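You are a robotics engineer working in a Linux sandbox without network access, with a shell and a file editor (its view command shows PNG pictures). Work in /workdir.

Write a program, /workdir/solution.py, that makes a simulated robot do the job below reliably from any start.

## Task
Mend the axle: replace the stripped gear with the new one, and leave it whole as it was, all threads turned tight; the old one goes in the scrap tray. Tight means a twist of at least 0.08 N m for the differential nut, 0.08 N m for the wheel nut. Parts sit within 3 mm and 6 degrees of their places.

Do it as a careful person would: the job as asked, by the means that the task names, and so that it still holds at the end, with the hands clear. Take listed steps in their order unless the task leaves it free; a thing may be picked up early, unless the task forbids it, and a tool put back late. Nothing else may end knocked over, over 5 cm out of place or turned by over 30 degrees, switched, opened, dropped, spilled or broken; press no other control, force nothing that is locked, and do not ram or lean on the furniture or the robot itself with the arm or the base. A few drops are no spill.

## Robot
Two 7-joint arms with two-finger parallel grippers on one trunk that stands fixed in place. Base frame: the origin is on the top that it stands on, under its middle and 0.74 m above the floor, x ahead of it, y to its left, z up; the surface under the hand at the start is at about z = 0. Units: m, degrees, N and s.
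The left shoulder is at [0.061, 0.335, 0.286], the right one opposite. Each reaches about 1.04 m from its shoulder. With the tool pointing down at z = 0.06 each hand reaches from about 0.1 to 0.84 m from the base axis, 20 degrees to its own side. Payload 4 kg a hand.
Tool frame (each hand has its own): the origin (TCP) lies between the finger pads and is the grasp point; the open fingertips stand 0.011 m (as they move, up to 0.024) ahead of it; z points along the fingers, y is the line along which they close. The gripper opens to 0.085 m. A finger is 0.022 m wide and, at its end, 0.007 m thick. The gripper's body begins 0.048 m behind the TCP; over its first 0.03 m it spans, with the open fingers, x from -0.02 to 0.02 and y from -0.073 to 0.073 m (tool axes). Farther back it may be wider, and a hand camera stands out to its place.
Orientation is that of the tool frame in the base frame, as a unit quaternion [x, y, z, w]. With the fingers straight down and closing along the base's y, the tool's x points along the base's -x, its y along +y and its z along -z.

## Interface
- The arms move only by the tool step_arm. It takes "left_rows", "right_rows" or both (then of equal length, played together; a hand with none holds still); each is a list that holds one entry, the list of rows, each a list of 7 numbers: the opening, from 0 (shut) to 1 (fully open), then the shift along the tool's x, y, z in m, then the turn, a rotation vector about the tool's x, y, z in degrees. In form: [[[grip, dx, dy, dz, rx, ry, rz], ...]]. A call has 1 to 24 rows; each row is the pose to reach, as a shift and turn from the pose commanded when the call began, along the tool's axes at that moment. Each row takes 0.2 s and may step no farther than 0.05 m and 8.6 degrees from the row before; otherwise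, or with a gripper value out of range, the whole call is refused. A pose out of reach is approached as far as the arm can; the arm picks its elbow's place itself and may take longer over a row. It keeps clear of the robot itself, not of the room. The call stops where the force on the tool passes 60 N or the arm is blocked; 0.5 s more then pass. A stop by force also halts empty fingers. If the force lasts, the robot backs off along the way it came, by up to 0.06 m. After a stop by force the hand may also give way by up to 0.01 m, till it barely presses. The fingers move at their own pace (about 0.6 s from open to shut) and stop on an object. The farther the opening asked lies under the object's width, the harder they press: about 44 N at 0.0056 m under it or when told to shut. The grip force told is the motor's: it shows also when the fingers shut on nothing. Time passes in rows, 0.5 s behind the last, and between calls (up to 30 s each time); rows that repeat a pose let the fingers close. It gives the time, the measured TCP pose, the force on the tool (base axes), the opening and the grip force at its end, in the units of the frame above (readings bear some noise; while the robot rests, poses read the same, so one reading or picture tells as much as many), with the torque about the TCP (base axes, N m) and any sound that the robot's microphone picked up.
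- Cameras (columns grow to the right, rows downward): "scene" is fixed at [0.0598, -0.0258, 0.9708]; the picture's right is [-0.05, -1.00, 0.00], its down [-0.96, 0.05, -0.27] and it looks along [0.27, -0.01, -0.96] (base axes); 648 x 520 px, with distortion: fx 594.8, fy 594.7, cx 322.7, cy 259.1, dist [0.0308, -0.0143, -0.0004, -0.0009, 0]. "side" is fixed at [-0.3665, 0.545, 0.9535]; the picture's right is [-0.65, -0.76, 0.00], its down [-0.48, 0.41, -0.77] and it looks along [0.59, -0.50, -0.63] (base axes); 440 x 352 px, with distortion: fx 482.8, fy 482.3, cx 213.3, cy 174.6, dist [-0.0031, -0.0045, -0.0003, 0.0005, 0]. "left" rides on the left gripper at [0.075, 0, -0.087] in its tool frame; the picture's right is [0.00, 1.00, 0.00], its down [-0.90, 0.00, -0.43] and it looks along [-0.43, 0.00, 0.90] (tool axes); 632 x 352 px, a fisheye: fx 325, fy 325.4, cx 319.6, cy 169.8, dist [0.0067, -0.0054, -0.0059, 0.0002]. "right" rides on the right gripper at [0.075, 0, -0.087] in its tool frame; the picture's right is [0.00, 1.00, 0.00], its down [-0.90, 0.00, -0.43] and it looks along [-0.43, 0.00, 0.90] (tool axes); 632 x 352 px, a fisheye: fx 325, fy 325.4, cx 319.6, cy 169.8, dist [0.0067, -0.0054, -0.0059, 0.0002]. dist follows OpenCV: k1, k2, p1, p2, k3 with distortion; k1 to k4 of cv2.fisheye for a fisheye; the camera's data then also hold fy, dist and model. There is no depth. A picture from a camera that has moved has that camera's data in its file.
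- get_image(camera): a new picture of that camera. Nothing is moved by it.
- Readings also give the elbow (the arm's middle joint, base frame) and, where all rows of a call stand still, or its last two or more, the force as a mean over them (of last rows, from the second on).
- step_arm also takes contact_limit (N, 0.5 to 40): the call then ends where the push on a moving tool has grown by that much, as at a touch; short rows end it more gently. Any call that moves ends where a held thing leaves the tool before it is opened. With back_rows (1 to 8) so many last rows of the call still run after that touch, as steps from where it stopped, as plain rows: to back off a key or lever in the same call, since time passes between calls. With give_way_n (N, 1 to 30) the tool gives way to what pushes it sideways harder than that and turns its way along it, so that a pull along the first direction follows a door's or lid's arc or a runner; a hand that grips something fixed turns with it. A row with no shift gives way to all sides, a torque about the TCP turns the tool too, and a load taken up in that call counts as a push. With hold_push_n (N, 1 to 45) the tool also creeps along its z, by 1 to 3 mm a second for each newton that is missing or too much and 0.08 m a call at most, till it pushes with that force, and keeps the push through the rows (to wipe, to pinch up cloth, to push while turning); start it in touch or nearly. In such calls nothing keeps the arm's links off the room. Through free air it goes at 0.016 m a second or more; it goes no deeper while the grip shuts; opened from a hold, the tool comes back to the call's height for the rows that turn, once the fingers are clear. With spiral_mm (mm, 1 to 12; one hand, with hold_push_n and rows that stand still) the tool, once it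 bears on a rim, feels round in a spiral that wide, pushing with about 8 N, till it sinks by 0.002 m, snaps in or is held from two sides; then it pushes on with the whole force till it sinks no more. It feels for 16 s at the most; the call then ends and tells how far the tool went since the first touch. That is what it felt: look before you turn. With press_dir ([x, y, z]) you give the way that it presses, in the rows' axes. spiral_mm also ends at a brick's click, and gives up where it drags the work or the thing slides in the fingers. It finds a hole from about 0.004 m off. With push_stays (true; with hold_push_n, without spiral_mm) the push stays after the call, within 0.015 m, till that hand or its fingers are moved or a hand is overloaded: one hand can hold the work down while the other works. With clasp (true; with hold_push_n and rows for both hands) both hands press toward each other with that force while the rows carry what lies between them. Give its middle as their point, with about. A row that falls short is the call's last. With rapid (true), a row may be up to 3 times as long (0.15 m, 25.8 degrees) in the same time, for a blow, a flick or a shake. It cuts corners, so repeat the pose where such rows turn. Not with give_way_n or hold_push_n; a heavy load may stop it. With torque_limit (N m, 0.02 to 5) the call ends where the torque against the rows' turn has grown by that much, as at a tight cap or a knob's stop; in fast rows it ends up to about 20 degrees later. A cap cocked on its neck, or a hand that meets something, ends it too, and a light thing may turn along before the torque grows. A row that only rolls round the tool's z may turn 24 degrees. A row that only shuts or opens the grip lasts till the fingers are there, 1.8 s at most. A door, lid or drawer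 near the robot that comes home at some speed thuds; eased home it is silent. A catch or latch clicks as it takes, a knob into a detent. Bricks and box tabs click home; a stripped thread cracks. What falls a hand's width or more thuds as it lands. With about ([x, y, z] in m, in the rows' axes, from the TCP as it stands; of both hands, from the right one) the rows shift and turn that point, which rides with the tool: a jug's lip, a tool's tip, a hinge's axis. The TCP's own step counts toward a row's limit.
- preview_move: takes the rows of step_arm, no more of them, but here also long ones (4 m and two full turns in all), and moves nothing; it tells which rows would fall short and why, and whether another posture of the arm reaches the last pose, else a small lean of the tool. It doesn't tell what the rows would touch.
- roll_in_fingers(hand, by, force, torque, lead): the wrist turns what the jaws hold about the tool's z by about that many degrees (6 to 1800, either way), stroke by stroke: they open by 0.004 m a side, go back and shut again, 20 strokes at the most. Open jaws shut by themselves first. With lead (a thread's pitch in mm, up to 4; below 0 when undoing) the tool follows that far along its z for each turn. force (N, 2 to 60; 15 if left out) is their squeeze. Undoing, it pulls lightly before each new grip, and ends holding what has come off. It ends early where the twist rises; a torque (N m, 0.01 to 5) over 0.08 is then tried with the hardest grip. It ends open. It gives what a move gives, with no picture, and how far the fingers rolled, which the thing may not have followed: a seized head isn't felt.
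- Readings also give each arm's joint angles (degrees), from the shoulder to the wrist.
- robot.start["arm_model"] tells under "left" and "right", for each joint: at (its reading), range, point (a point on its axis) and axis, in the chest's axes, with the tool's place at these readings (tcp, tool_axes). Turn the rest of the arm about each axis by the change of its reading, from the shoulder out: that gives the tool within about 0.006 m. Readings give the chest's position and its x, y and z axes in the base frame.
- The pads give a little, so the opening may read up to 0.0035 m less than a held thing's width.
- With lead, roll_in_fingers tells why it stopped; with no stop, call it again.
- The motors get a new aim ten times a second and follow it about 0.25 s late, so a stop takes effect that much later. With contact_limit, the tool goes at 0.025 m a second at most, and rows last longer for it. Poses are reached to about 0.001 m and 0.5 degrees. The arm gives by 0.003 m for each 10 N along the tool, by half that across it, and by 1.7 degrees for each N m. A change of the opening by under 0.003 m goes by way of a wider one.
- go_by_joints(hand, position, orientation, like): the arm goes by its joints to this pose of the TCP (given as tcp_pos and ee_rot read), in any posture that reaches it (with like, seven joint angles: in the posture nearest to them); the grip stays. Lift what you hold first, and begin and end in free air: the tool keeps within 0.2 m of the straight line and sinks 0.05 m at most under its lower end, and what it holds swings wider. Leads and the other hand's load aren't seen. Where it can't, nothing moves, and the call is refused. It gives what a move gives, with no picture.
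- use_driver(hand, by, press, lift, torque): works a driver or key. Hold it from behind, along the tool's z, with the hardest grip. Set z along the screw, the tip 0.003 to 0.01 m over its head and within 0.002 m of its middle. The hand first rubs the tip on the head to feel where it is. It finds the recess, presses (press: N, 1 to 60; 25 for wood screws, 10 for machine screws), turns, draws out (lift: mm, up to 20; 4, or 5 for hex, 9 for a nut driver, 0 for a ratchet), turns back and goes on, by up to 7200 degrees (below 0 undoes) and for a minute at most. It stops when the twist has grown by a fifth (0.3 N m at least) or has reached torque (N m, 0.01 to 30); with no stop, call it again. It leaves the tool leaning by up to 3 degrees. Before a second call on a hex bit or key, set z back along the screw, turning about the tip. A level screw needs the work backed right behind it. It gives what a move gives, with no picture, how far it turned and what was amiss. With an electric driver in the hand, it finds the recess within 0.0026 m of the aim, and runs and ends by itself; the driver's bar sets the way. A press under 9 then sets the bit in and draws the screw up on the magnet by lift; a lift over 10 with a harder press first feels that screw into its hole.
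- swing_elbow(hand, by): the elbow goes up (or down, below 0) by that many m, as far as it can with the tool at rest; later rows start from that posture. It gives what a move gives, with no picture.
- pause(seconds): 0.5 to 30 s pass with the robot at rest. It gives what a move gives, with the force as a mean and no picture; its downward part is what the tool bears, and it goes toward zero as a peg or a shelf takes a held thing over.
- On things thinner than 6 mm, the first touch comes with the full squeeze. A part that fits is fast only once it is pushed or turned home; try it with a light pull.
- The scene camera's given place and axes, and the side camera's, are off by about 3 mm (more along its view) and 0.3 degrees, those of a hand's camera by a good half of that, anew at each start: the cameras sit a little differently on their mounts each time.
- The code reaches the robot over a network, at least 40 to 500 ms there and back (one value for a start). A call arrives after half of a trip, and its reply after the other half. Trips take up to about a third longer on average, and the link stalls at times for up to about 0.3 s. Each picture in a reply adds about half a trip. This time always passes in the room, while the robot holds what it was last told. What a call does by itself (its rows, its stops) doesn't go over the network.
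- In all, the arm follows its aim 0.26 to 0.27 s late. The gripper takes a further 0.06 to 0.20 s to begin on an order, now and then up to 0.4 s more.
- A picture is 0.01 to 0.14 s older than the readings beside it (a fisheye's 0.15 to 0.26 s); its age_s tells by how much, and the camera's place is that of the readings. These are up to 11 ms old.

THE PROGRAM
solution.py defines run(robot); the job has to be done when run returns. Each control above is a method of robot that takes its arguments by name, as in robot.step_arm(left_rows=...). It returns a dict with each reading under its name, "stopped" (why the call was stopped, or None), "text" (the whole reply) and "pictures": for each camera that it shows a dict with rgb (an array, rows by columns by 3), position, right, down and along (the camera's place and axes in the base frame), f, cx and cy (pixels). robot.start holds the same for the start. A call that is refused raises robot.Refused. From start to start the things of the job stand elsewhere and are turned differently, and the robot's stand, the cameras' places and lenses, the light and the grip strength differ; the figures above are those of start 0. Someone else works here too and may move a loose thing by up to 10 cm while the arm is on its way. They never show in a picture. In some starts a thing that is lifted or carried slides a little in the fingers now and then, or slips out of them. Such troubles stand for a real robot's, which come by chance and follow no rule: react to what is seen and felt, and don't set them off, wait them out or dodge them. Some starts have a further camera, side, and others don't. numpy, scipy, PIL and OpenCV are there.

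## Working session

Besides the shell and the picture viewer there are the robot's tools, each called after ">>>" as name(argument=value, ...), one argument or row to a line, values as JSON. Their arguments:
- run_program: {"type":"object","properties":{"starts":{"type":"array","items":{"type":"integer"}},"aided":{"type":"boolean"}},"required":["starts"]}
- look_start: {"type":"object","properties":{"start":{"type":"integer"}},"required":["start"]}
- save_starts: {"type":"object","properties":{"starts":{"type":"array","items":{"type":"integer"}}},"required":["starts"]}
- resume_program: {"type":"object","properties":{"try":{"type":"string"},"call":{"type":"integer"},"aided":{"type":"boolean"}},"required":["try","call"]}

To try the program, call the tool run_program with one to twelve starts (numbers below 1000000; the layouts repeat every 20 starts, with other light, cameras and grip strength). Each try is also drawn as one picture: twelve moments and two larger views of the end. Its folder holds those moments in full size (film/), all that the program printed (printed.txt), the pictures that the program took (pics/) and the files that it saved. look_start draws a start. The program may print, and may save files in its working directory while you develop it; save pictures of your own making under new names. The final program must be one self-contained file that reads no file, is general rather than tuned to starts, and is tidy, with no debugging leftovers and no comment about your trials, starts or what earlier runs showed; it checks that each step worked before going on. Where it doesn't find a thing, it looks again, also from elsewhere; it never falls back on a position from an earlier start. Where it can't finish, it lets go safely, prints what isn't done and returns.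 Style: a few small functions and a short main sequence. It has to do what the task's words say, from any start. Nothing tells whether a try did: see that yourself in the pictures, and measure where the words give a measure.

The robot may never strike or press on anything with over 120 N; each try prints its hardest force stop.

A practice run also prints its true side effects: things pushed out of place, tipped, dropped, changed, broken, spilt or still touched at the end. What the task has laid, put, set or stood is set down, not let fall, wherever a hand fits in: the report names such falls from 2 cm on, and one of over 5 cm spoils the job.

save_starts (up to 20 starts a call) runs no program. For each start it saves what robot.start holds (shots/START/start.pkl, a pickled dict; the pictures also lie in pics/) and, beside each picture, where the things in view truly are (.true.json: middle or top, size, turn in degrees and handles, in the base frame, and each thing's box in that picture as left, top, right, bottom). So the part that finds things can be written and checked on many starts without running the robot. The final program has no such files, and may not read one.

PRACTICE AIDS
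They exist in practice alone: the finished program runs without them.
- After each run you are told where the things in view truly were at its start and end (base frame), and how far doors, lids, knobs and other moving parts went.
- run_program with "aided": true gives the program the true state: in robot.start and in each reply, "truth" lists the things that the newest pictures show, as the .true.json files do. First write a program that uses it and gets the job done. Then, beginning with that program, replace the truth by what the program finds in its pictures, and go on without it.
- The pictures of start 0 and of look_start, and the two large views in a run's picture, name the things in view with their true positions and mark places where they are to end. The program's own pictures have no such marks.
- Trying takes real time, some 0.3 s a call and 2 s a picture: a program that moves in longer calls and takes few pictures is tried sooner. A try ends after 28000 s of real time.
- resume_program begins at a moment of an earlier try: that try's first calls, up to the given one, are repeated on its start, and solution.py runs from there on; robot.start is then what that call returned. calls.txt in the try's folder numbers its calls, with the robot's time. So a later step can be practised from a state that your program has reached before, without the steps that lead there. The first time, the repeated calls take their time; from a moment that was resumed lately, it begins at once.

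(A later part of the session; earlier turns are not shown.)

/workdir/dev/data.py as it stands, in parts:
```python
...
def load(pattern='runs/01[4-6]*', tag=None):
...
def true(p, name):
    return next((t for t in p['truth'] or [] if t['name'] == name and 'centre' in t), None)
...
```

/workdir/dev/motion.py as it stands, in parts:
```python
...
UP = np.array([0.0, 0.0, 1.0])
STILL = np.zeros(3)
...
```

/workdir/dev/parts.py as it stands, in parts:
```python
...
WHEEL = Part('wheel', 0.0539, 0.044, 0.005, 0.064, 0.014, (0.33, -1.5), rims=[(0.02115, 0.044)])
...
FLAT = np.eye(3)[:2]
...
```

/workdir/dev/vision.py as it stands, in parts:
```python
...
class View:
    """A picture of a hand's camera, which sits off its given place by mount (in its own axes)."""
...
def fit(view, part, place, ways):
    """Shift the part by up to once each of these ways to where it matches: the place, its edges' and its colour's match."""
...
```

```bash
cd /workdir; head -143 runs/031_start112/log.txt | sed -E 's/ J\[[^]]*\] ey[-0-9.]*//' | cut -c1-200
```

```text
  1 t2 survey/draw_back L [325.1 189.3 374.1] yaw0 tl[0. 0.] F[-0.7, 0.8, 0.0] Mz0.0 g85.2/0  
  2 t4 survey/draw_back R [ 358.7 -113.5  403.3] yaw0 tl[0. 0.] F[-0.9, -0.1, 0.7] Mz-0.03 g84.9/0  
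  3 t13 survey/rest/ready/repose L [359.7 301.2 359.7] yaw-180 tl[0. 0.] F[0.4, -0.2, -1.1] Mz0.02 g85.2/0  
  4 t15 survey/rest/repose L [299.8 334.8 620.6] yaw180 tl[36.7  0.1] F[-0.1, 0.0, 0.5] Mz0.0 g85.2/0  
  5 t26 survey/repose R [290.   -0.  329.7] yaw180 tl[-0.2  0. ] F[0.5, -0.1, 0.4] Mz-0.02 g84.9/0  
  6 t27 survey/search/travel/go R [289.5  -0.3 330. ] yaw180 tl[0.3 0. ] F[0.2, 1.0, -0.9] Mz-0.01 g84.9/0  
  7 t27 survey/search/look PIC right 
        T new gear [0.248, 0.205, 0.019] yaw -90.0 tilt 0 [0.015, 0.023]
        T foam wheel [0.233, 0.04, 0.086] yaw -90.0 tilt 0 [0.064, 0.108]
        T wheel nut [0.233, 0.04, 0.115] yaw -90.0 tilt 0 [0.109, 0.121]
        T stripped gear [0.233, 0.04, 0.056] yaw -90.0 tilt 0 [0.052, 0.06]
        T scrap tray [0.289, -0.168, 0.013] yaw -125.0 tilt 0 [0.002, 0.024]
        fit wheel [232.4  39.1  64. ] by [0.9 0.1 0. ] edge 0.86 colour 0.82
  8 t30 survey/calibrate/reach/go R [290.5  -0.1 330.5] yaw-24 tl[0.2 0.2] F[0.2, 0.3, -0.6] Mz0.02 g84.9/0  
  9 t32 survey/calibrate/reach/go R [232.5  38.3 164.2] yaw-25 tl[ 0.2 -0. ] F[-0.2, -0.4, -0.8] Mz0.04 g72.0/0  
 10 t32 survey/calibrate/look PIC right 
        fit wheel [233.6  39.   64. ] by [ 1.2 -0.1  0. ] edge 0.83 colour 0.88
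        fit wheel [234.2  38.8  62.7] by [ 0.6 -0.2 -1.3] edge 0.85 colour 0.87
 11 t35 survey/calibrate/reach/go R [232.1  39.1 164.4] yaw155 tl[ 0.2 -0.2] F[-0.5, 0.3, 0.0] Mz0.0 g72.0/0  
 12 t36 survey/calibrate/reach/go R [232.8  39.  163.6] yaw155 tl[ 0.2 -0. ] F[-0.4, -0.3, -0.1] Mz-0.03 g72.0/0  
 13 t36 survey/calibrate/look PIC right 
        fit wheel [232.5  39.3  64. ] by [0.1 0.2 0. ] edge 0.81 colour 0.90
        fit wheel [231.4  39.8  61.6] by [-1.1  0.5 -2.4] edge 0.87 colour 0.88
        CAL right [232.8   39.29] [-0.13 -0.57 -2.33]
 14 t38 survey/use/rise/go R [231.9  40.1 278.7] yaw155 tl[ 0.2 -0. ] F[-0.4, 0.0, -0.2] Mz0.0 g72.0/0  
 15 t44 survey/use/rest/ready/repose R [ 359.5 -301.2  360. ] yaw180 tl[-0.1  0.1] F[-0.8, 0.2, -0.8] Mz-0.04 g72.0/0  
 16 t46 survey/use/rest/repose R [ 300.1 -334.5  620.3] yaw-180 tl[36.9 -0.1] F[-0.6, -0.2, -0.8] Mz-0.01 g72.0/0  
 17 t48 survey/use/ready/repose L [360.2 301.5 359.6] yaw-180 tl[ 0.1 -0.1] F[0.4, -0.3, 0.1] Mz-0.02 g85.2/0  
 18 t51 survey/use/repose L [292.4  39.3 279.5] yaw180 tl[0.1 0.2] F[0.2, -0.1, -0.2] Mz-0.01 g85.2/0  
 19 t53 survey/calibrate/reach/go L [232.4  38.  165.5] yaw-150 tl[ 0.  -0.1] F[-0.6, -0.4, -0.8] Mz0.0 g72.5/0  
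 20 t53 survey/calibrate/look PIC left 
        fit wheel [236.  39.  64.] by [ 3.2 -0.3  0. ] edge 0.45 colour 0.81
        fit wheel [234.   38.2  58.5] by [-2.  -0.8 -5.5] edge 0.84 colour 0.86
 21 t56 survey/calibrate/reach/go L [233.2  38.1 164.5] yaw30 tl[-0.2 -0.4] F[0.5, -0.9, -1.3] Mz0.0 g72.5/0  
 22 t57 survey/calibrate/reach/go L [233.2  39.7 163.7] yaw30 tl[0. 0.] F[0.7, -0.1, 0.0] Mz0.0 g72.5/0  
 23 t57 survey/calibrate/look PIC left 
        fit wheel [233.6  42.   64. ] by [0.8 2.7 0. ] edge 0.23 colour 0.65
        fit wheel [236.8  44.1  57.3] by [ 3.2  2.1 -6.7] edge 0.19 colour 0.70
        CAL left [235.38  41.15] [-1.82  0.22 -6.69]
 24 t60 survey/search/travel/go L [232.6  39.9 163.5] yaw-180 tl[0. 0.] F[-0.1, 0.7, 0.0] Mz-0.01 g72.5/0  
 25 t62 survey/search/travel/go L [335.8  41.6 270.1] yaw180 tl[-0.  -0.1] F[-0.9, 0.3, 0.2] Mz-0.01 g85.1/0  
 26 t62 survey/search/look PIC left 
        tray (array([ 0.295 , -0.1672]), 55.00798034667969)
 27 t63 survey/search/travel/go L [335.8  41.4 270.3] yaw180 tl[ 0.1 -0.1] F[0.1, 0.5, 0.3] Mz0.03 g85.1/0  
 28 t63 survey/search/look PIC left 
        fit new gear [ 460.7 -145.2   15. ] by [-3.2  0.2  0. ] edge 0.00 colour 0.32
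        fit new gear [250.3 206.6  15. ] by [-0.5  1.   0. ] edge 0.47 colour 0.88
        fit new gear [ 461.7 -152.8    2. ] by [-2.1  0.1  0. ] edge 0.00 colour 0.32
        fit new gear [244.3 212.7   2. ] by [-0.5  1.1  0. ] edge 0.48 colour 0.89
==== park wheel nut
 29 t67 fetch/look_at_shaft/travel/go L [335.7  40.8 269.9] yaw-36 tl[-0.1 -0.1] F[0.0, -1.2, -0.7] Mz-0.03 g85.1/0  
 30 t69 fetch/look_at_shaft/travel/go L [233.5  41.1 169.3] yaw-35 tl[-0.2  0.2] F[0.8, 0.1, -0.8] Mz0.01 g37.7/0  
 31 t69 fetch/look_at_shaft/look PIC left wheel nut
        fit wheel nut [235.4  41.1 115.6] by [0.  0.  3.3] edge 0.18 colour 0.30
   !! confirm missed wheel nut
 32 t72 fetch/look_at_shaft/travel/go L [234.7  41.1 168.9] yaw130 tl[-0.  -0.1] F[0.0, 0.6, 0.4] Mz0.02 g37.7/0  
 33 t72 fetch/look_at_shaft/travel/go L [235.4  40.1 167.9] yaw130 tl[0. 0.] F[-0.3, -1.0, -0.9] Mz0.04 g37.7/0  
 34 t72 fetch/look_at_shaft/look PIC left wheel nut
        fit wheel nut [235.4  41.1 117.3] by [0. 0. 5.] edge 0.17 colour 0.36
   !! confirm missed wheel nut
 35 t75 fetch/look_at_shaft/travel/go L [236.3  40.1 167.9] yaw-130 tl[0.1 0. ] F[-0.2, 0.4, -0.6] Mz0.01 g37.7/0  
 36 t76 fetch/look_at_shaft/travel/go L [235.8  40.3 167.9] yaw-130 tl[0.1 0. ] F[0.1, -0.5, -0.3] Mz-0.08 g37.7/0  
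 37 t76 fetch/look_at_shaft/look PIC left wheel nut
        fit wheel nut [235.4  41.1 109.9] by [ 0.   0.  -2.5] edge 0.39 colour 0.83
 38 t77 fetch/take_off/grip/reach/go L [235.6  41.9 148.2] yaw-130 tl[0.1 0. ] F[-0.1, -0.6, -0.1] Mz-0.02 g37.7/0  
 39 t78 fetch/take_off/grip/go L [235.4  41.4 135.3] yaw-130 tl[0.2 0.1] F[-0.5, 0.1, 0.9] Mz0.0 g37.7/0  
 40 t79 fetch/take_off/grip/reach/go L [235.   41.2 135.4] yaw-130 tl[0.1 0. ] F[-0.2, -0.6, -1.2] Mz0.0 g37.7/0  
 41 t80 fetch/take_off/grip/set_gap L [234.5  42.  135.5] yaw-130 tl[0.1 0.2] F[-2.0, 3.0, 1.2] Mz0.01 g19.8/35  
 42 t84 fetch/take_off/unscrew/turn L [230.9  40.3 135.6] yaw-6 tl[-0.7 -0.1] F[-7.6, -1.6, 1.7] Mz-0.04 g19.8/34  ["left hand out of reach, approached as far as the arm can: row 7 (row 7: the arm wou
 43 t85 fetch/take_off/unscrew/lift_off/rise/go L [230.9  40.3 135.6] yaw-6 tl[-0.7 -0.1] F[-7.2, -0.5, 1.1] Mz-0.04 g19.8/35  ["left hand out of reach, approached as far as the arm can: row 3 (row 3:
 44 t86 fetch/take_off/unscrew/lift_off/go L [230.9  40.3 135.6] yaw-6 tl[-0.7 -0.1] F[-6.7, -1.8, 1.1] Mz-0.04 g19.8/35  ["left hand out of reach, approached as far as the arm can: row 1 (row 1: the 
 45 t87 fetch/take_off/unscrew/lift_off/go L [231.5  41.  135.6] yaw-31 tl[-0.7  0.3] F[-1.3, 0.8, 0.1] Mz-0.01 g19.8/34 row 5 (left hand): TOUCH 
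 46 t94 fetch/take_off/unscrew/lift_off/feel_round L [231.7  41.1 135.9] yaw-31 tl[-1.2  0.1] F[-1.5, 0.6, -0.1] Mz-0.02 g19.8/34 row 2 (left hand): it sank and bears again, or is held from two sides 
 47 t99 fetch/take_off/unscrew/lift_off/go L [231.7  41.1 138.2] yaw-31 tl[-0.9 -0.2] F[-0.9, 0.4, 3.5] Mz0.16 g19.8/34  
 48 t100 fetch/take_off/unscrew/lift_off/go L [231.8  41.1 138.2] yaw-31 tl[-1.  -0.2] F[0.4, 0.1, -0.5] Mz0.01 g19.8/34 row 3 (left hand): TOUCH 
 49 t108 fetch/take_off/unscrew/lift_off/feel_round L [231.5  41.2 138.7] yaw-31 tl[-0.6 -0.3] F[-0.6, 1.3, -0.4] Mz0.0 g19.8/34 row 2 (left hand): it sank and bears again, or is held from two sides [
 50 t109 fetch/take_off/unscrew/lift_off/go L [231.5  41.2 138.7] yaw-31 tl[-0.6 -0.4] F[-1.0, -0.3, -1.0] Mz-0.04 g19.8/35 row 2 (left hand): TOUCH 
 51 t116 fetch/take_off/unscrew/lift_off/feel_round L [231.2  41.3 139.2] yaw-31 tl[-0.  -0.9] F[-0.5, 0.5, -1.9] Mz-0.03 g19.8/34 row 2 (left hand): it sank and bears again, or is held from two sides
 52 t117 fetch/take_off/unscrew/lift_off/go L [231.2  41.3 139.2] yaw-31 tl[-0.1 -0.9] F[0.6, 0.0, -1.0] Mz0.0 g19.8/35 row 2 (left hand): TOUCH 
 53 t124 fetch/take_off/unscrew/lift_off/feel_round L [230.8  41.6 139.7] yaw-30 tl[ 0.5 -1.2] F[-0.6, 0.8, -0.6] Mz-0.06 g19.8/35 row 2 (left hand): it sank and bears again, or is held from two sides
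   !! lift_off missed wheel nut
 54 t125 fetch/take_off/unscrew/regrip L [235.4  41.  136.5] yaw-36 tl[ 0.3 -1.3] F[-0.2, 0.0, -0.4] Mz0.01 g37.5/0  
 55 t131 fetch/take_off/unscrew/turn L [233.3  39.2 136.9] yaw-84 tl[-0.1 -1.6] F[-4.9, -3.9, -9.1] Mz0.01 g19.7/39  
 56 t136 fetch/take_off/unscrew/regrip L [236.   41.6 136.5] yaw-35 tl[ 0.1 -1.2] F[-1.0, -0.3, -0.9] Mz0.03 g37.1/0  
 57 t142 fetch/take_off/unscrew/turn L [233.2  38.8 137.9] yaw-83 tl[ 0.3 -1.9] F[-3.6, -6.2, -8.2] Mz0.03 g19.5/39  
 58 t147 fetch/take_off/unscrew/regrip L [236.   40.7 137.7] yaw-36 tl[ 0.3 -1.6] F[0.3, 0.2, -1.0] Mz-0.02 g37.9/0  
 59 t153 fetch/take_off/unscrew/turn L [233.   38.7 138.4] yaw-83 tl[ 0.1 -1.8] F[-6.2, -4.1, -6.6] Mz0.02 g19.5/39  
 60 t158 fetch/take_off/unscrew/regrip L [235.2  40.9 138. ] yaw-35 tl[ 0.3 -1.3] F[-0.4, 0.0, -0.4] Mz-0.04 g37.9/0  
 61 t164 fetch/take_off/unscrew/turn L [233.   39.4 139.1] yaw-83 tl[ 0.2 -1.9] F[-1.7, -6.0, -10.3] Mz0.03 g19.4/39  
 62 t170 fetch/take_off/unscrew/regrip L [235.   40.6 138.6] yaw-35 tl[ 0.1 -1.1] F[-0.5, 0.1, 0.3] Mz-0.01 g37.3/0  
 63 t176 fetch/take_off/unscrew/turn L [233.3  38.9 139.7] yaw-83 tl[ 0.2 -1.5] F[-4.1, -5.8, -10.5] Mz0.01 g19.5/39  
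 64 t181 fetch/take_off/unscrew/regrip L [235.4  40.8 140.2] yaw-35 tl[ 0.2 -1.2] F[0.6, 0.0, -0.2] Mz0.0 g37.8/0  
 65 t187 fetch/take_off/unscrew/turn L [233.1  39.2 140.6] yaw-83 tl[ 0.2 -1.4] F[-4.7, -7.0, -9.1] Mz0.01 g19.4/39  
 66 t193 fetch/take_off/unscrew/regrip L [236.2  41.6 140.1] yaw-35 tl[ 0.2 -1.3] F[-0.6, 0.0, -0.5] Mz-0.04 g37.9/0  
 67 t198 fetch/take_off/unscrew/turn L [235.5  41.2 144.8] yaw-83 tl[ 0.3 -1.4] F[0.7, -0.4, 2.5] Mz0.0 g19.7/39  
 68 t200 fetch/take_off/unscrew/lift_off/rise/go L [235.6  41.6 148.1] yaw-83 tl[ 0.4 -1.3] F[-0.5, -0.7, 1.1] Mz0.0 g19.7/38  
 69 t200 fetch/take_off/unscrew/lift_off/go L [234.3  41.5 152.7] yaw-83 tl[ 0.4 -1.3] F[0.1, 0.7, 0.4] Mz-0.03 g19.7/39  
 70 t201 park/travel/rise/go L [235.   41.6 167.1] yaw-83 tl[ 0.4 -1.3] F[-0.1, 1.5, -0.1] Mz-0.01 g19.7/39  
 71 t203 park/travel/go L [236.   41.3 168.2] yaw-180 tl[ 0.2 -1.1] F[-0.9, -0.6, 0.9] Mz-0.01 g19.7/39  
 72 t205 park/travel/go L [326.   41.6 168.4] yaw-180 tl[ 0.  -0.1] F[-0.8, -1.0, -0.1] Mz-0.03 g19.7/39  
 73 t205 park/look PIC left wheel nut
        T wheel nut [0.328, 0.042, 0.147] yaw -166.0 tilt 2 [0.141, 0.153]
        fit new gear [240.7 215.5   2. ] by [-3.6  2.7  0. ] edge 0.38 colour 0.90
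 74 t207 park/set_down/go L [325.1  41.6  47.5] yaw-180 tl[ 0.  -0.1] F[0.4, 0.7, 0.3] Mz0.01 g19.7/39  
 75 t210 park/set_down/go L [325.8  40.9  29.8] yaw-180 tl[ 0.  -0.1] F[-0.1, 0.0, 1.0] Mz-0.02 g19.7/39 row 12 (left hand): TOUCH 
 76 t211 park/set_down/let_go/set_gap L [325.8  40.9  29.8] yaw-180 tl[ 0.  -0.1] F[0.5, 0.1, 0.9] Mz0.01 g37.4/0  
 77 t212 park/set_down/go L [325.2  41.7  73.5] yaw-180 tl[ 0.  -0.2] F[-0.2, 0.4, -0.2] Mz-0.01 g37.4/0  
 78 t212 park/set_down/look PIC left wheel nut
        T wheel nut [0.328, 0.041, 0.008] yaw -166.0 tilt 0 [0.002, 0.014]
        fit wheel nut [330.3  41.    2. ] by [ 4.9 -0.2  0. ] edge 0.51 colour 0.87
==== park wheel
 79 t214 fetch/look_at_shaft/travel/rise/go L [325.6  43.2 167.1] yaw-180 tl[ 0.  -0.2] F[0.1, -0.1, 0.1] Mz0.02 g37.4/0  
 80 t216 fetch/look_at_shaft/travel/go L [233.9  41.  167.8] yaw-180 tl[0.2 0.3] F[-0.4, -0.5, 0.3] Mz0.02 g72.6/0  
 81 t216 fetch/look_at_shaft/look PIC left wheel
        fit wheel [235.4  41.1  63.1] by [  0.    0.  -26.9] edge 0.43 colour 0.87
 82 t217 fetch/take_off/grip/reach/go L [235.   39.4 126.6] yaw-180 tl[0.1 0.3] F[0.9, -0.2, 0.3] Mz-0.01 g72.6/0  
 83 t218 fetch/take_off/grip/reach/go L [235.   39.3 126.9] yaw-180 tl[0.1 0.3] F[-0.7, -0.8, 0.2] Mz0.01 g72.6/0  
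 84 t219 fetch/take_off/grip/reach/go L [236.1  40.3 128. ] yaw-180 tl[0.1 0.2] F[0.1, 0.0, 0.6] Mz0.01 g72.6/0  
 85 t220 fetch/take_off/grip/reach/go L [235.9  40.3 127.8] yaw-180 tl[0.1 0.3] F[0.5, -0.1, 0.0] Mz-0.01 g72.6/0  
 86 t220 fetch/take_off/grip/reach/go L [235.8  41.4 127.8] yaw-180 tl[0.1 0.3] F[-0.2, 0.9, 0.8] Mz-0.01 g72.6/0  
 87 t222 fetch/take_off/grip/go L [234.5  41.6  97.7] yaw-180 tl[0.1 0.3] F[-0.3, 0.4, 0.6] Mz-0.02 g72.6/0  
 88 t223 fetch/take_off/grip/reach/go L [236.   40.9  97.5] yaw-180 tl[0.1 0.3] F[0.2, 0.6, 0.2] Mz-0.02 g72.6/0  
 89 t224 fetch/take_off/grip/set_gap L [236.   40.5  98.8] yaw-180 tl[0.1 0.1] F[-0.8, 0.3, 3.0] Mz0.0 g53.9/34  
 90 t225 fetch/take_off/lift_off/rise/go L [235.9  40.7 102. ] yaw-180 tl[0.1 0.2] F[-0.1, -2.6, -0.9] Mz-0.01 g53.9/34  
 91 t227 fetch/take_off/lift_off/go L [235.7  41.5 116.9] yaw-180 tl[0.1 0.1] F[-0.2, 1.0, -0.6] Mz-0.02 g53.9/35 row 5 (left hand): TOUCH 
 92 t240 fetch/take_off/lift_off/feel_round L [236.   40.5 196.4] yaw-180 tl[0.1 0.2] F[-0.3, 0.3, -0.2] Mz-0.02 g53.9/34  
 93 t241 fetch/take_off/lift_off/go L [236.   40.5 196.4] yaw-180 tl[0.1 0.2] F[-0.4, 0.2, -0.4] Mz0.01 g53.9/34  
 94 t243 park/travel/go L [324.8 -22.8 167.7] yaw-180 tl[ 0.1 -0.2] F[-0.1, -0.2, -0.4] Mz0.02 g53.9/34  
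 95 t243 park/look PIC left wheel
        T foam wheel [0.322, -0.023, 0.155] yaw -90.0 tilt 0 [0.133, 0.177]
        fit wheel nut [330.5  41.8   2. ] by [0.3 0.9 0. ] edge 0.54 colour 0.88
        fit new gear [242.6 216.3   2. ] by [-1.7  3.6  0. ] edge 0.24 colour 0.90
 96 t244 park/set_down/go L [325.9 -23.7  52.3] yaw-180 tl[ 0.1 -0.2] F[1.2, -0.6, -0.1] Mz0.01 g53.9/34  
 97 t247 park/set_down/go L [324.8 -24.1  36.9] yaw-180 tl[ 0.1 -0.2] F[-0.2, -0.1, -0.6] Mz-0.03 g53.9/34 row 11 (left hand): TOUCH 
 98 t248 park/set_down/let_go/set_gap L [324.8 -24.   36.8] yaw-180 tl[ 0.1 -0.2] F[0.7, -0.1, -0.4] Mz0.01 g72.4/0  
 99 t250 park/set_down/go L [325.2 -24.5 106.7] yaw-180 tl[ 0.1 -0.2] F[-0.3, 0.2, 0.5] Mz0.03 g72.4/0  
100 t250 park/set_down/look PIC left wheel
        T differential hub [0.233, 0.04, 0.068] yaw -90.0 tilt 0 [0.06, 0.076]
        T thrust bearing [0.233, 0.04, 0.079] yaw -90.0 tilt 0 [0.076, 0.082]
        T differential spring [0.233, 0.04, 0.088] yaw -90.0 tilt 0 [0.082, 0.093]
        T foam wheel [0.322, -0.024, 0.024] yaw -90.0 tilt 0 [0.002, 0.046]
        fit wheel [324.4 -24.2   2. ] by [-1.  -0.4  0. ] edge 0.85 colour 0.87
==== park differential nut
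```

```bash
cd /workdir; cat dev/mont.py; cat dev/lib.py; cat dev/t18.py; ls runs/031_start112/pics | head -30; grep -h CAL runs/031*/log.txt
```

```text
import sys, cv2, numpy as np, glob, os
# usage: mont.py out cols scale crop(x0,y0,x1,y1|-) files...
out, cols, sc, crop = sys.argv[1], int(sys.argv[2]), float(sys.argv[3]), sys.argv[4]
ims = []
for f in sys.argv[5:]:
    im = cv2.imread(f)
    if im is None: continue
    if im.shape[:2] == (352, 632): im = im[::-1, ::-1]
    if crop != '-':
        x0, y0, x1, y1 = map(int, crop.split(',')); im = im[y0:y1, x0:x1]
    im = cv2.resize(im, None, fx=sc, fy=sc, interpolation=cv2.INTER_CUBIC if sc > 1 else cv2.INTER_AREA)
    g = float(os.environ.get('GAMMA', 1))
    if g != 1: im = (255 * (im / 255.) ** g).astype(np.uint8)
    cv2.putText(im, os.path.basename(f)[:-4], (3, 14), 0, 0.5, (0, 255, 255), 1)
    ims.append(im)
h = max(i.shape[0] for i in ims); w = max(i.shape[1] for i in ims)
ims = [cv2.copyMakeBorder(i, 0, h - i.shape[0], 0, w - i.shape[1], 0) for i in ims]
while len(ims) % cols: ims.append(np.zeros_like(ims[0]))
cv2.imwrite(out, np.vstack([np.hstack(ims[i:i + cols]) for i in range(0, len(ims), cols)]))
from data import *
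exec(open('/workdir/dev/motion.py').read() + open('/workdir/dev/parts.py').read() + open('/workdir/dev/vision.py').read())
np.set_printoptions(suppress=True, precision=2, linewidth=200)
TRUE = {HUB: 'differential hub', SPRING: 'differential spring', WHEEL: 'foam wheel'}
ALL = [OLD_GEAR, NEW_GEAR] + STACK
NAME = {p: TRUE.get(p, p.name) for p in ALL}
BY = {v: k for k, v in NAME.items()}; BY.update({p.name: p for p in ALL})
def foot(t): return np.array([*t['centre'][:2], t['foot_top_z'][0]])
from lib import *
import sys
res={}
for p in load(sys.argv[1]):
    if p['who'] not in ('park/look','put_on/held_offset/look','scrap/look') : continue
    if int(p['id'].split(':')[1])>480: continue
    c=p['cam']; part=BY[p['tag']]; t=true(p,NAME[part])
    if t is None or p['r'][c+'_gripper_force']<3: continue
    pos=np.array(p['r'][c+'_tcp_pos']); rot=Rot.from_quat(p['r'][c+'_ee_rot'])
    off=np.array(t['centre'])-UP*part.height/2-(pos-UP*part.hold)
    o=rot.inv().apply(off)
    res.setdefault((part.name,p['who'][:4]),[]).append(f"{p['id'].split(':')[0]}:{o[0]*1e3:+.0f},{off[2]*1e3:+.1f}")
for k in sorted(res): print(k[0][:12],k[1],' '.join(res[k]))
000_left.json
000_left.png
000_right.json
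000_right.png
000_scene.json
000_scene.png
000_side.json
000_side.png
009_right.json
009_right.png
013_right.json
013_right.png
016_right.json
016_right.png
026_left.json
026_left.png
030_left.json
030_left.png
034_left.json
034_left.png
036_left.json
036_left.png
040_left.json
040_left.png
044_left.json
044_left.png
047_left.json
047_left.png
097_left.json
097_left.png
        CAL right [232.8   39.29] [-0.13 -0.57 -2.33]
        CAL left [235.38  41.15] [-1.82  0.22 -6.69]
        CAL right [283.23  -9.6 ] [ 0.14  1.85 -3.47]
        CAL left [285.72  -8.45] [-0.67 -0.82 -8.16]
        CAL right [233.27  -9.66] [0.95 0.87 0.32]
        CAL left [233.31  -9.69] [-0.3   0.01  1.27]
        CAL right [182.38  40.12] [-0.61 -0.3  -2.9 ]
        CAL left [182.51  40.12] [-0.71 -0.07 -0.68]
        CAL right [233.02  40.23] [ 0.45  0.35 -0.25]
        CAL left [233.09  40.19] [-1.62 -0.28 -0.42]
        CAL right [282.68 -10.17] [-1.86  2.37 -0.4 ]
        CAL left [282.5 -10. ] [ 1.86 -0.42  0.27]
        CAL right [283.05  -9.33] [ 0.44  0.54 -2.22]
        CAL left [283.47  -9.57] [ 0.39 -0.2  -1.03]
        CAL right [133.17  40.18] [-1.59  1.8  -4.45]
        CAL left [133.29  39.87] [ 0.47  0.37 -0.24]
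        CAL right [283.47 -10.03] [-0.2   2.09  1.05]
        CAL left [283.48 -10.19] [-0.51 -0.82  1.29]
        CAL right [232.61  -9.61] [ 0.26  0.18 -0.99]
        CAL left [232.86  -9.56] [-0.4   1.08 -0.58]
        CAL right [283.22 -10.29] [ 1.08 -0.92  3.52]
        CAL left [282.97 -10.41] [-0.48 -0.69 -0.42]
        CAL right [132.88  39.74] [ 0.4   0.16 -3.46]
        CAL left [133.04  40.31] [1.71 1.27 1.86]
```

```bash
cd /workdir; sed -n 28,40p runs/031_start113/log.txt | sed -E 's/ J\[[^]]*\] ey[-0-9.]*//' | cut -c1-200; ls runs/031_start113/pics | sed -n 9,22p | tr '\n' ' '; cat dev/data.py; python dev/mont.py /tmp/m.png 2 1 - runs/031_start112/pics/026_left.png runs/031_start112/pics/030_left.png $(ls runs/031_start113/pics/0[2-9]*_left.png | head -2)
```

```text
 17 t51 survey/use/ready/repose L [360.  301.9 359.4] yaw180 tl[-0.2 -0.1] F[-0.9, 1.0, -0.9] Mz-0.03 g85.2/0  
 18 t55 survey/use/repose L [343.2  -9.5 279.6] yaw-180 tl[-0.2 -0.2] F[0.3, -0.1, 0.0] Mz-0.02 g85.2/0  
 19 t57 survey/calibrate/reach/go L [283.3  -8.  164.3] yaw-148 tl[0.  0.3] F[0.9, -0.2, -0.6] Mz0.0 g72.5/0  
 20 t57 survey/calibrate/look PIC left 
        fit wheel [286.1  -8.8  64. ] by [2.9 0.8 0. ] edge 0.29 colour 0.75
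        fit wheel [282.5 -11.3  56.9] by [-3.6 -2.5 -7.1] edge 0.86 colour 0.80
 21 t61 survey/calibrate/reach/go L [284.4  -8.5 164.4] yaw33 tl[ 0.3 -0. ] F[0.2, 0.3, -0.5] Mz-0.03 g72.5/0  
 22 t62 survey/calibrate/reach/go L [284.1  -9.7 163.7] yaw33 tl[0.2 0.3] F[0.0, 0.1, 0.2] Mz0.01 g72.5/0  
 23 t62 survey/calibrate/look PIC left 
        fit wheel [285.6  -7.9  64. ] by [2.4 1.7 0. ] edge 0.22 colour 0.62
        fit wheel [288.9  -5.6  57.1] by [ 3.3  2.3 -6.9] edge 0.24 colour 0.67
        CAL left [285.72  -8.45] [-0.67 -0.82 -8.16]
 24 t66 survey/search/travel/go L [283.5 -10.5 164.3] yaw-180 tl[0.3 0. ] F[-0.3, -0.5, 0.4] Mz0.0 g72.5/0  
009_right.json 009_right.png 013_right.json 013_right.png 016_right.json 016_right.png 026_left.json 026_left.png 030_left.json 030_left.png 034_left.json 034_left.png 036_left.json 036_left.png import glob, pickle, numpy as np, cv2, os
def load(pattern='runs/01[4-6]*', tag=None):
    for d in sorted(glob.glob('/workdir/' + pattern)):
        idx = d + '/index.pkl'
        if not os.path.exists(idx):
            pickle.dump([(f, pickle.load(open(f, 'rb'))['tag']) for f in sorted(glob.glob(d + '/p[0-9]*.pkl'))], open(idx, 'wb'))
        for f, t in pickle.load(open(idx, 'rb')):
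            if tag is None or (tag(t) if callable(tag) else t.startswith(tag)):
                p = pickle.load(open(f, 'rb')); p['file'] = f; p['run'] = os.path.basename(d); p['id'] = p['run'].split('start')[1] + ':' + os.path.basename(f)[1:-4]
                yield p
def true(p, name):
    return next((t for t in p['truth'] or [] if t['name'] == name and 'centre' in t), None)
def sheet(ims, cols, out='/tmp/m.png', labels=None):
    ims = [np.ascontiguousarray(i) for i in ims]
    if labels:
        for i, l in zip(ims, labels): cv2.putText(i, str(l), (2, 11), 0, 0.4, (255, 255, 0), 1)
    h = max(i.shape[0] for i in ims); w = max(i.shape[1] for i in ims)
    ims = [cv2.copyMakeBorder(i, 0, h - i.shape[0], 0, w - i.shape[1], 0) for i in ims]
    while len(ims) % cols: ims.append(np.zeros_like(ims[0]))
    cv2.imwrite(out, np.vstack([np.hstack(ims[i:i + cols]) for i in range(0, len(ims), cols)])[:, :, ::-1])
```

View /tmp/m.png

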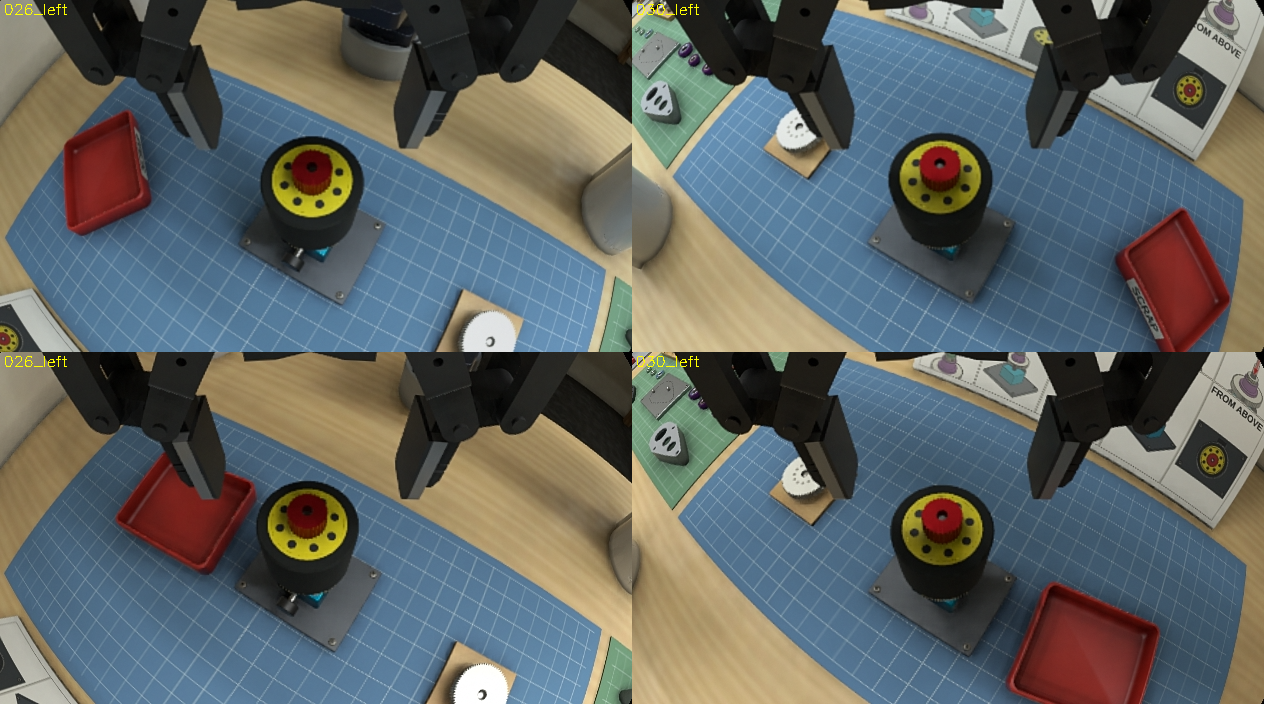

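```bash
cd /workdir/dev; cat > t23.py <<'EOF'
from lib import *
import sys, time
def locate(view, place):
    ray = view.ray(place + UP * WHEEL.height)
    rough = max((fit(view, WHEEL, place + ray * rise, FLAT * 0.010) for rise in np.linspace(-0.015, 0.015, 11)), key=lambda match: match[1])
    return fit(view, WHEEL, rough[0], [*FLAT * 0.001, ray * 0.003])
runs = {}
for p in load(sys.argv[1], tag=lambda t: t == ''):
    if 'calibrate' in p['who']:
        runs.setdefault((p['run'], p['cam']), []).append(p)
for k, ps in runs.items():
    t0 = time.time()
    views = [View(p['pic'], STILL) for p in ps]
    res = [locate(v, np.array([*p['axle'], WHEEL.seat])) for v, p in zip(views, ps)]
    seen = [r[0] for r in res]
    axle = np.mean(seen, 0)[:2]
    mount = np.mean([v.axes @ ([*axle, WHEEL.seat] - s) for v, s in zip(views, seen)], 0)
    t = next((true(p, 'foam wheel') for p in ps if true(p, 'foam wheel')), None)
    print(k[0], k[1][0], 'err', (axle - t['centre'][:2]) * 1e3 if t else axle * 1e3, 'mount', mount * 1e3, 'edge', np.array([r[1] for r in res]), 'col', np.array([r[2] for r in res]), 'dz %.1f' % ((seen[0][2] - seen[1][2]) * 1e3), 't%.1f' % (time.time() - t0))
EOF
python t23.py 'runs/031*'; python t23.py 'runs/026*'; python t23.py 'runs/030*'
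```

```text
031_start112 r err [-0.2  -0.75] mount [-0.09 -0.58 -2.41] edge [0.85 0.87] col [0.87 0.88] dz 0.9 t4.6
031_start112 l err [-0.08 -0.51] mount [-1.65  2.57 -4.9 ] edge [0.84 0.85] col [0.86 0.93] dz -0.3 t2.7
031_start113 r err [0.17 0.45] mount [ 0.14  1.84 -3.54] edge [0.8  0.85] col [0.85 0.84] dz 0.6 t4.9
031_start113 l err [0.42 0.2 ] mount [-0.73  1.54 -6.87] edge [0.87 0.87] col [0.8  0.91] dz -0.3 t2.9
031_start114 r err [0.21 0.4 ] mount [0.94 0.85 0.12] edge [0.77 0.78] col [0.88 0.88] dz 0.5 t4.8
031_start114 l err [0.33 0.32] mount [-0.3   0.01  1.24] edge [0.77 0.78] col [0.8  0.93] dz -0.2 t3.0
031_start115 r err [-0.65  0.14] mount [-0.61 -0.28 -2.94] edge [0.8  0.82] col [0.8  0.93] dz -0.3 t4.8
031_start115 l err [-0.52  0.09] mount [-0.72 -0.1  -0.62] edge [0.83 0.84] col [0.83 0.92] dz 0.0 t2.9
031_start116 r err [0.07 0.21] mount [ 0.45  0.35 -0.26] edge [0.73 0.75] col [0.76 0.91] dz 0.4 t4.8
031_start116 l err [0.13 0.21] mount [-1.61 -0.27 -0.42] edge [0.81 0.82] col [0.78 0.95] dz 0.0 t3.1
031_start117 r err [-0.33 -0.18] mount [-1.85  2.33 -0.55] edge [0.81 0.83] col [0.9  0.84] dz 0.1 t4.8
031_start117 l err [-0.54 -0.02] mount [ 1.85 -0.42  0.28] edge [0.83 0.85] col [0.79 0.94] dz 0.7 t3.0
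031_start118 r err [0.13 0.63] mount [ 0.44  0.57 -2.2 ] edge [0.8  0.82] col [0.81 0.84] dz -0.5 t4.8
031_start118 l err [0.43 0.42] mount [ 0.38 -0.2  -1.04] edge [0.87 0.88] col [0.78 0.9 ] dz 0.5 t2.9
031_start119 r err [0.15 0.18] mount [-1.6   1.78 -4.37] edge [0.87 0.86] col [0.82 0.87] dz 0.2 t4.9
031_start119 l err [ 0.28 -0.16] mount [ 0.5   0.38 -0.25] edge [0.82 0.81] col [0.77 0.87] dz -0.1 t2.6
031_start120 r err [ 0.46 -0.03] mount [-0.17  2.1   1.05] edge [0.81 0.85] col [0.74 0.82] dz 0.3 t4.1
031_start120 l err [ 0.48 -0.21] mount [-0.51 -0.84  1.16] edge [0.8  0.82] col [0.74 0.93] dz -0.4 t2.8
031_start121 r err [-0.41  0.41] mount [ 0.27  0.21 -0.8 ] edge [0.77 0.79] col [0.87 0.87] dz 0.1 t4.6
031_start121 l err [-0.17  0.42] mount [-0.4   1.07 -0.39] edge [0.86 0.87] col [0.86 0.93] dz 0.3 t2.9
031_start122 r err [ 0.21 -0.29] mount [ 1.11 -0.91  3.6 ] edge [0.78 0.81] col [0.83 0.83] dz 0.1 t4.3
031_start122 l err [ 0.01 -0.39] mount [-0.48 -0.69 -0.52] edge [0.85 0.87] col [0.79 0.91] dz 0.3 t2.1
031_start123 r err [-0.12 -0.22] mount [ 0.41  0.17 -3.62] edge [0.86 0.85] col [0.76 0.9 ] dz -0.2 t3.8
031_start123 l err [0.07 0.31] mount [1.7  1.29 1.85] edge [0.79 0.79] col [0.85 0.87] dz 0.2 t2.6
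026_start1 r err [-0.12  0.63] mount [ 1.93 -1.99 -1.76] edge [0.86 0.89] col [0.67 0.83] dz 0.6 t4.8
026_start1 l err [0.06 0.59] mount [0.16 0.68 0.42] edge [0.82 0.84] col [0.83 0.86] dz -0.2 t2.9
026_start10 r err [-0.    0.33] mount [-0.4   0.6  -0.76] edge [0.79 0.82] col [0.82 0.79] dz 0.0 t4.1
026_start10 l err [0.31 0.23] mount [ 0.15 -1.51 -2.77] edge [0.83 0.85] col [0.82 0.93] dz -0.1 t2.5
026_start15 r err [0.31 0.58] mount [ 0.4   0.31 -2.37] edge [0.76 0.78] col [0.74 0.93] dz -0.1 t4.3
026_start15 l err [0.73 0.51] mount [ 0.84 -2.38  1.14] edge [0.82 0.84] col [0.74 0.87] dz 0.3 t2.8
026_start16 r err [ 0.02 -0.33] mount [ 1.68  0.46 -3.25] edge [0.82 0.84] col [0.8  0.88] dz -0.3 t4.4
026_start16 l err [ 0.01 -0.51] mount [-0.26 -1.51  0.8 ] edge [0.83 0.84] col [0.86 0.91] dz -0.3 t2.6
026_start19 r err [ 0.6  -0.12] mount [ 2.04  1.23 -2.4 ] edge [0.83 0.83] col [0.74 0.89] dz 0.1 t4.2
026_start19 l err [ 0.37 -0.33] mount [-1.06  1.08  2.79] edge [0.77 0.79] col [0.76 0.88] dz 0.2 t2.8
026_start2 r err [-0.51  0.17] mount [0.79 2.26 2.31] edge [0.78 0.81] col [0.74 0.85] dz -0.3 t4.5
026_start2 l err [-0.34  0.49] mount [-1.53 -0.21  2.03] edge [0.81 0.82] col [0.76 0.94] dz 0.1 t2.7
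026_start23 r err [0.31 0.32] mount [ 0.24 -2.32  0.69] edge [0.79 0.79] col [0.68 0.87] dz -0.2 t4.4
026_start23 l err [0.48 0.26] mount [ 0.98  0.28 -2.24] edge [0.82 0.83] col [0.85 0.88] dz -0.2 t2.1
026_start24 r err [0.32 0.56] mount [-0.37 -0.13 -0.3 ] edge [0.83 0.85] col [0.83 0.84] dz 0.4 t4.3
026_start24 l err [0.16 0.52] mount [ 0.46  2.03 -3.16] edge [0.85 0.89] col [0.85 0.92] dz -0.3 t2.7
026_start4 r err [ 0.24 -0.31] mount [-0.13  0.2  -1.42] edge [0.78 0.78] col [0.86 0.9 ] dz 1.0 t4.8
026_start4 l err [-0.12 -0.52] mount [-0.82 -0.76 -1.12] edge [0.78 0.8 ] col [0.65 0.93] dz 0.0 t2.8
026_start6 r err [-0.46  0.41] mount [ 1.43 -0.33 -2.01] edge [0.82 0.83] col [0.81 0.91] dz -0.1 t4.6
026_start6 l err [-0.09  0.71] mount [1.57 0.96 0.08] edge [0.82 0.83] col [0.76 0.94] dz -0.2 t2.7
026_start7 r err [ 0.06 -0.59] mount [ 1.67 -0.64 -1.15] edge [0.81 0.82] col [0.68 0.88] dz 0.0 t4.2
026_start7 l err [-0.03  0.08] mount [-0.79  0.16  1.36] edge [0.8  0.82] col [0.7  0.94] dz 1.1 t2.6
026_start8 r err [-0.32  0.27] mount [-1.51  0.49  1.37] edge [0.78 0.82] col [0.73 0.82] dz 0.0 t4.3
026_start8 l err [0.05 0.4 ] mount [ 0.56  2.43 -0.65] edge [0.81 0.83] col [0.79 0.91] dz 0.0 t2.7
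030_start40 r err [ 0.39 -0.21] mount [ 0.84  0.24 -1.64] edge [0.86 0.9 ] col [0.73 0.79] dz 0.1 t4.5
030_start40 l err [ 0.38 -0.18] mount [-0.12 -0.4  -4.04] edge [0.86 0.87] col [0.72 0.9 ] dz 0.3 t2.2
030_start41 r err [0.28 0.04] mount [-1.16  0.67 -0.16] edge [0.74 0.76] col [0.71 0.89] dz -0.5 t4.4
030_start41 l err [-0.07 -0.21] mount [-0.78 -0.39 -1.14] edge [0.75 0.76] col [0.75 0.92] dz 0.3 t2.9
030_start42 r err [-0.29 -0.25] mount [-0.06  1.16  1.98] edge [0.83 0.86] col [0.78 0.8 ] dz -0.2 t4.7
030_start42 l err [-0.36 -0.02] mount [ 1.04 -2.14  2.11] edge [0.83 0.84] col [0.74 0.85] dz 0.3 t2.9
030_start43 r err [-0.52 -1.03] mount [-1.4  -0.44 -4.44] edge [0.87 0.87] col [0.78 0.83] dz 0.6 t4.8
030_start43 l err [-0.18 -0.49] mount [ 3.19  0.29 -0.76] edge [0.75 0.75] col [0.81 0.82] dz -0.1 t2.7
030_start44 r err [ 0.15 -0.6 ] mount [-2.8   2.66  2.45] edge [0.84 0.86] col [0.86 0.86] dz -0.3 t4.3
030_start44 l err [ 0.05 -0.48] mount [0.28 0.02 0.67] edge [0.78 0.8 ] col [0.76 0.91] dz 0.7 t2.6
030_start45 r err [ 0.64 -0.17] mount [-2.14  2.24 -2.97] edge [0.84 0.88] col [0.81 0.86] dz -0.1 t4.7
030_start45 l err [ 0.49 -0.58] mount [-1.33  0.3  -1.8 ] edge [0.74 0.76] col [0.62 0.93] dz 0.9 t2.7
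030_start46 r err [0.41 0.15] mount [ 0.4  -0.11  0.66] edge [0.82 0.83] col [0.79 0.9 ] dz -0.1 t4.5
030_start46 l err [0.28 0.11] mount [ 1.27 -0.16 -3.87] edge [0.82 0.83] col [0.75 0.95] dz -0.5 t2.8
030_start47 r err [-0.37  0.02] mount [ 1.21 -0.4  -2.18] edge [0.82 0.84] col [0.78 0.89] dz 0.2 t4.7
030_start47 l err [-0.43  0.3 ] mount [-0.43  0.17 -0.44] edge [0.76 0.78] col [0.79 0.95] dz -0.4 t2.8
030_start48 r err [-0.36  0.19] mount [ 0.56  0.68 -1.86] edge [0.81 0.84] col [0.8  0.82] dz 0.2 t4.1
030_start48 l err [-0.11  0.28] mount [ 0.99 -0.12 -1.53] edge [0.77 0.79] col [0.73 0.94] dz -0.3 t2.8
030_start49 r err [ 0.21 -0.05] mount [ 0.67  0.01 -1.65] edge [0.78 0.82] col [0.72 0.86] dz -0.1 t4.5
030_start49 l err [0.41 0.02] mount [ 0.96  0.38 -0.05] edge [0.79 0.8 ] col [0.63 0.9 ] dz 0.4 t2.4
030_start50 r err [-0.02  0.58] mount [ 1.69  1.38 -0.11] edge [0.8  0.84] col [0.7  0.84] dz -0.2 t3.7
030_start50 l err [0.12 0.49] mount [-1.    1.12  1.82] edge [0.81 0.81] col [0.71 0.92] dz 0.3 t2.8
030_start51 r err [0.79 0.07] mount [ 0.24  0.96 -1.44] edge [0.79 0.83] col [0.74 0.82] dz 0.7 t4.5
030_start51 l err [ 1.04 -0.21] mount [0.49 1.92 3.  ] edge [0.75 0.76] col [0.81 0.94] dz 0.0 t2.5
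```

```bash
cd /workdir; for d in runs/031_*; do echo "== $d"; grep '!!' $d/log.txt | grep -v 'confirm missed' | sort | uniq -c | head; grep -c 'confirm missed' $d/log.txt; grep -c 'out of reach' $d/log.txt; done
```

```text
== runs/031_start112
     16    !! DROPPED in fetch differential nut
      1    !! lift_off missed wheel nut
21
22
== runs/031_start113
      3    !! DROPPED in fetch differential nut
      1    !! lift_off missed wheel nut
10
4
== runs/031_start114
2
0
== runs/031_start115
      2    !! fetch missed differential nut
4
0
== runs/031_start116
      2    !! fetch missed thrust bearing
5
0
== runs/031_start117
3
0
== runs/031_start118
      2    !! fetch missed thrust bearing
10
0
== runs/031_start119
      2    !! fetch missed thrust bearing
9
0
== runs/031_start120
1
0
== runs/031_start121
6
0
== runs/031_start122
      2    !! fetch missed hub
5
0
== runs/031_start123
5
0
```

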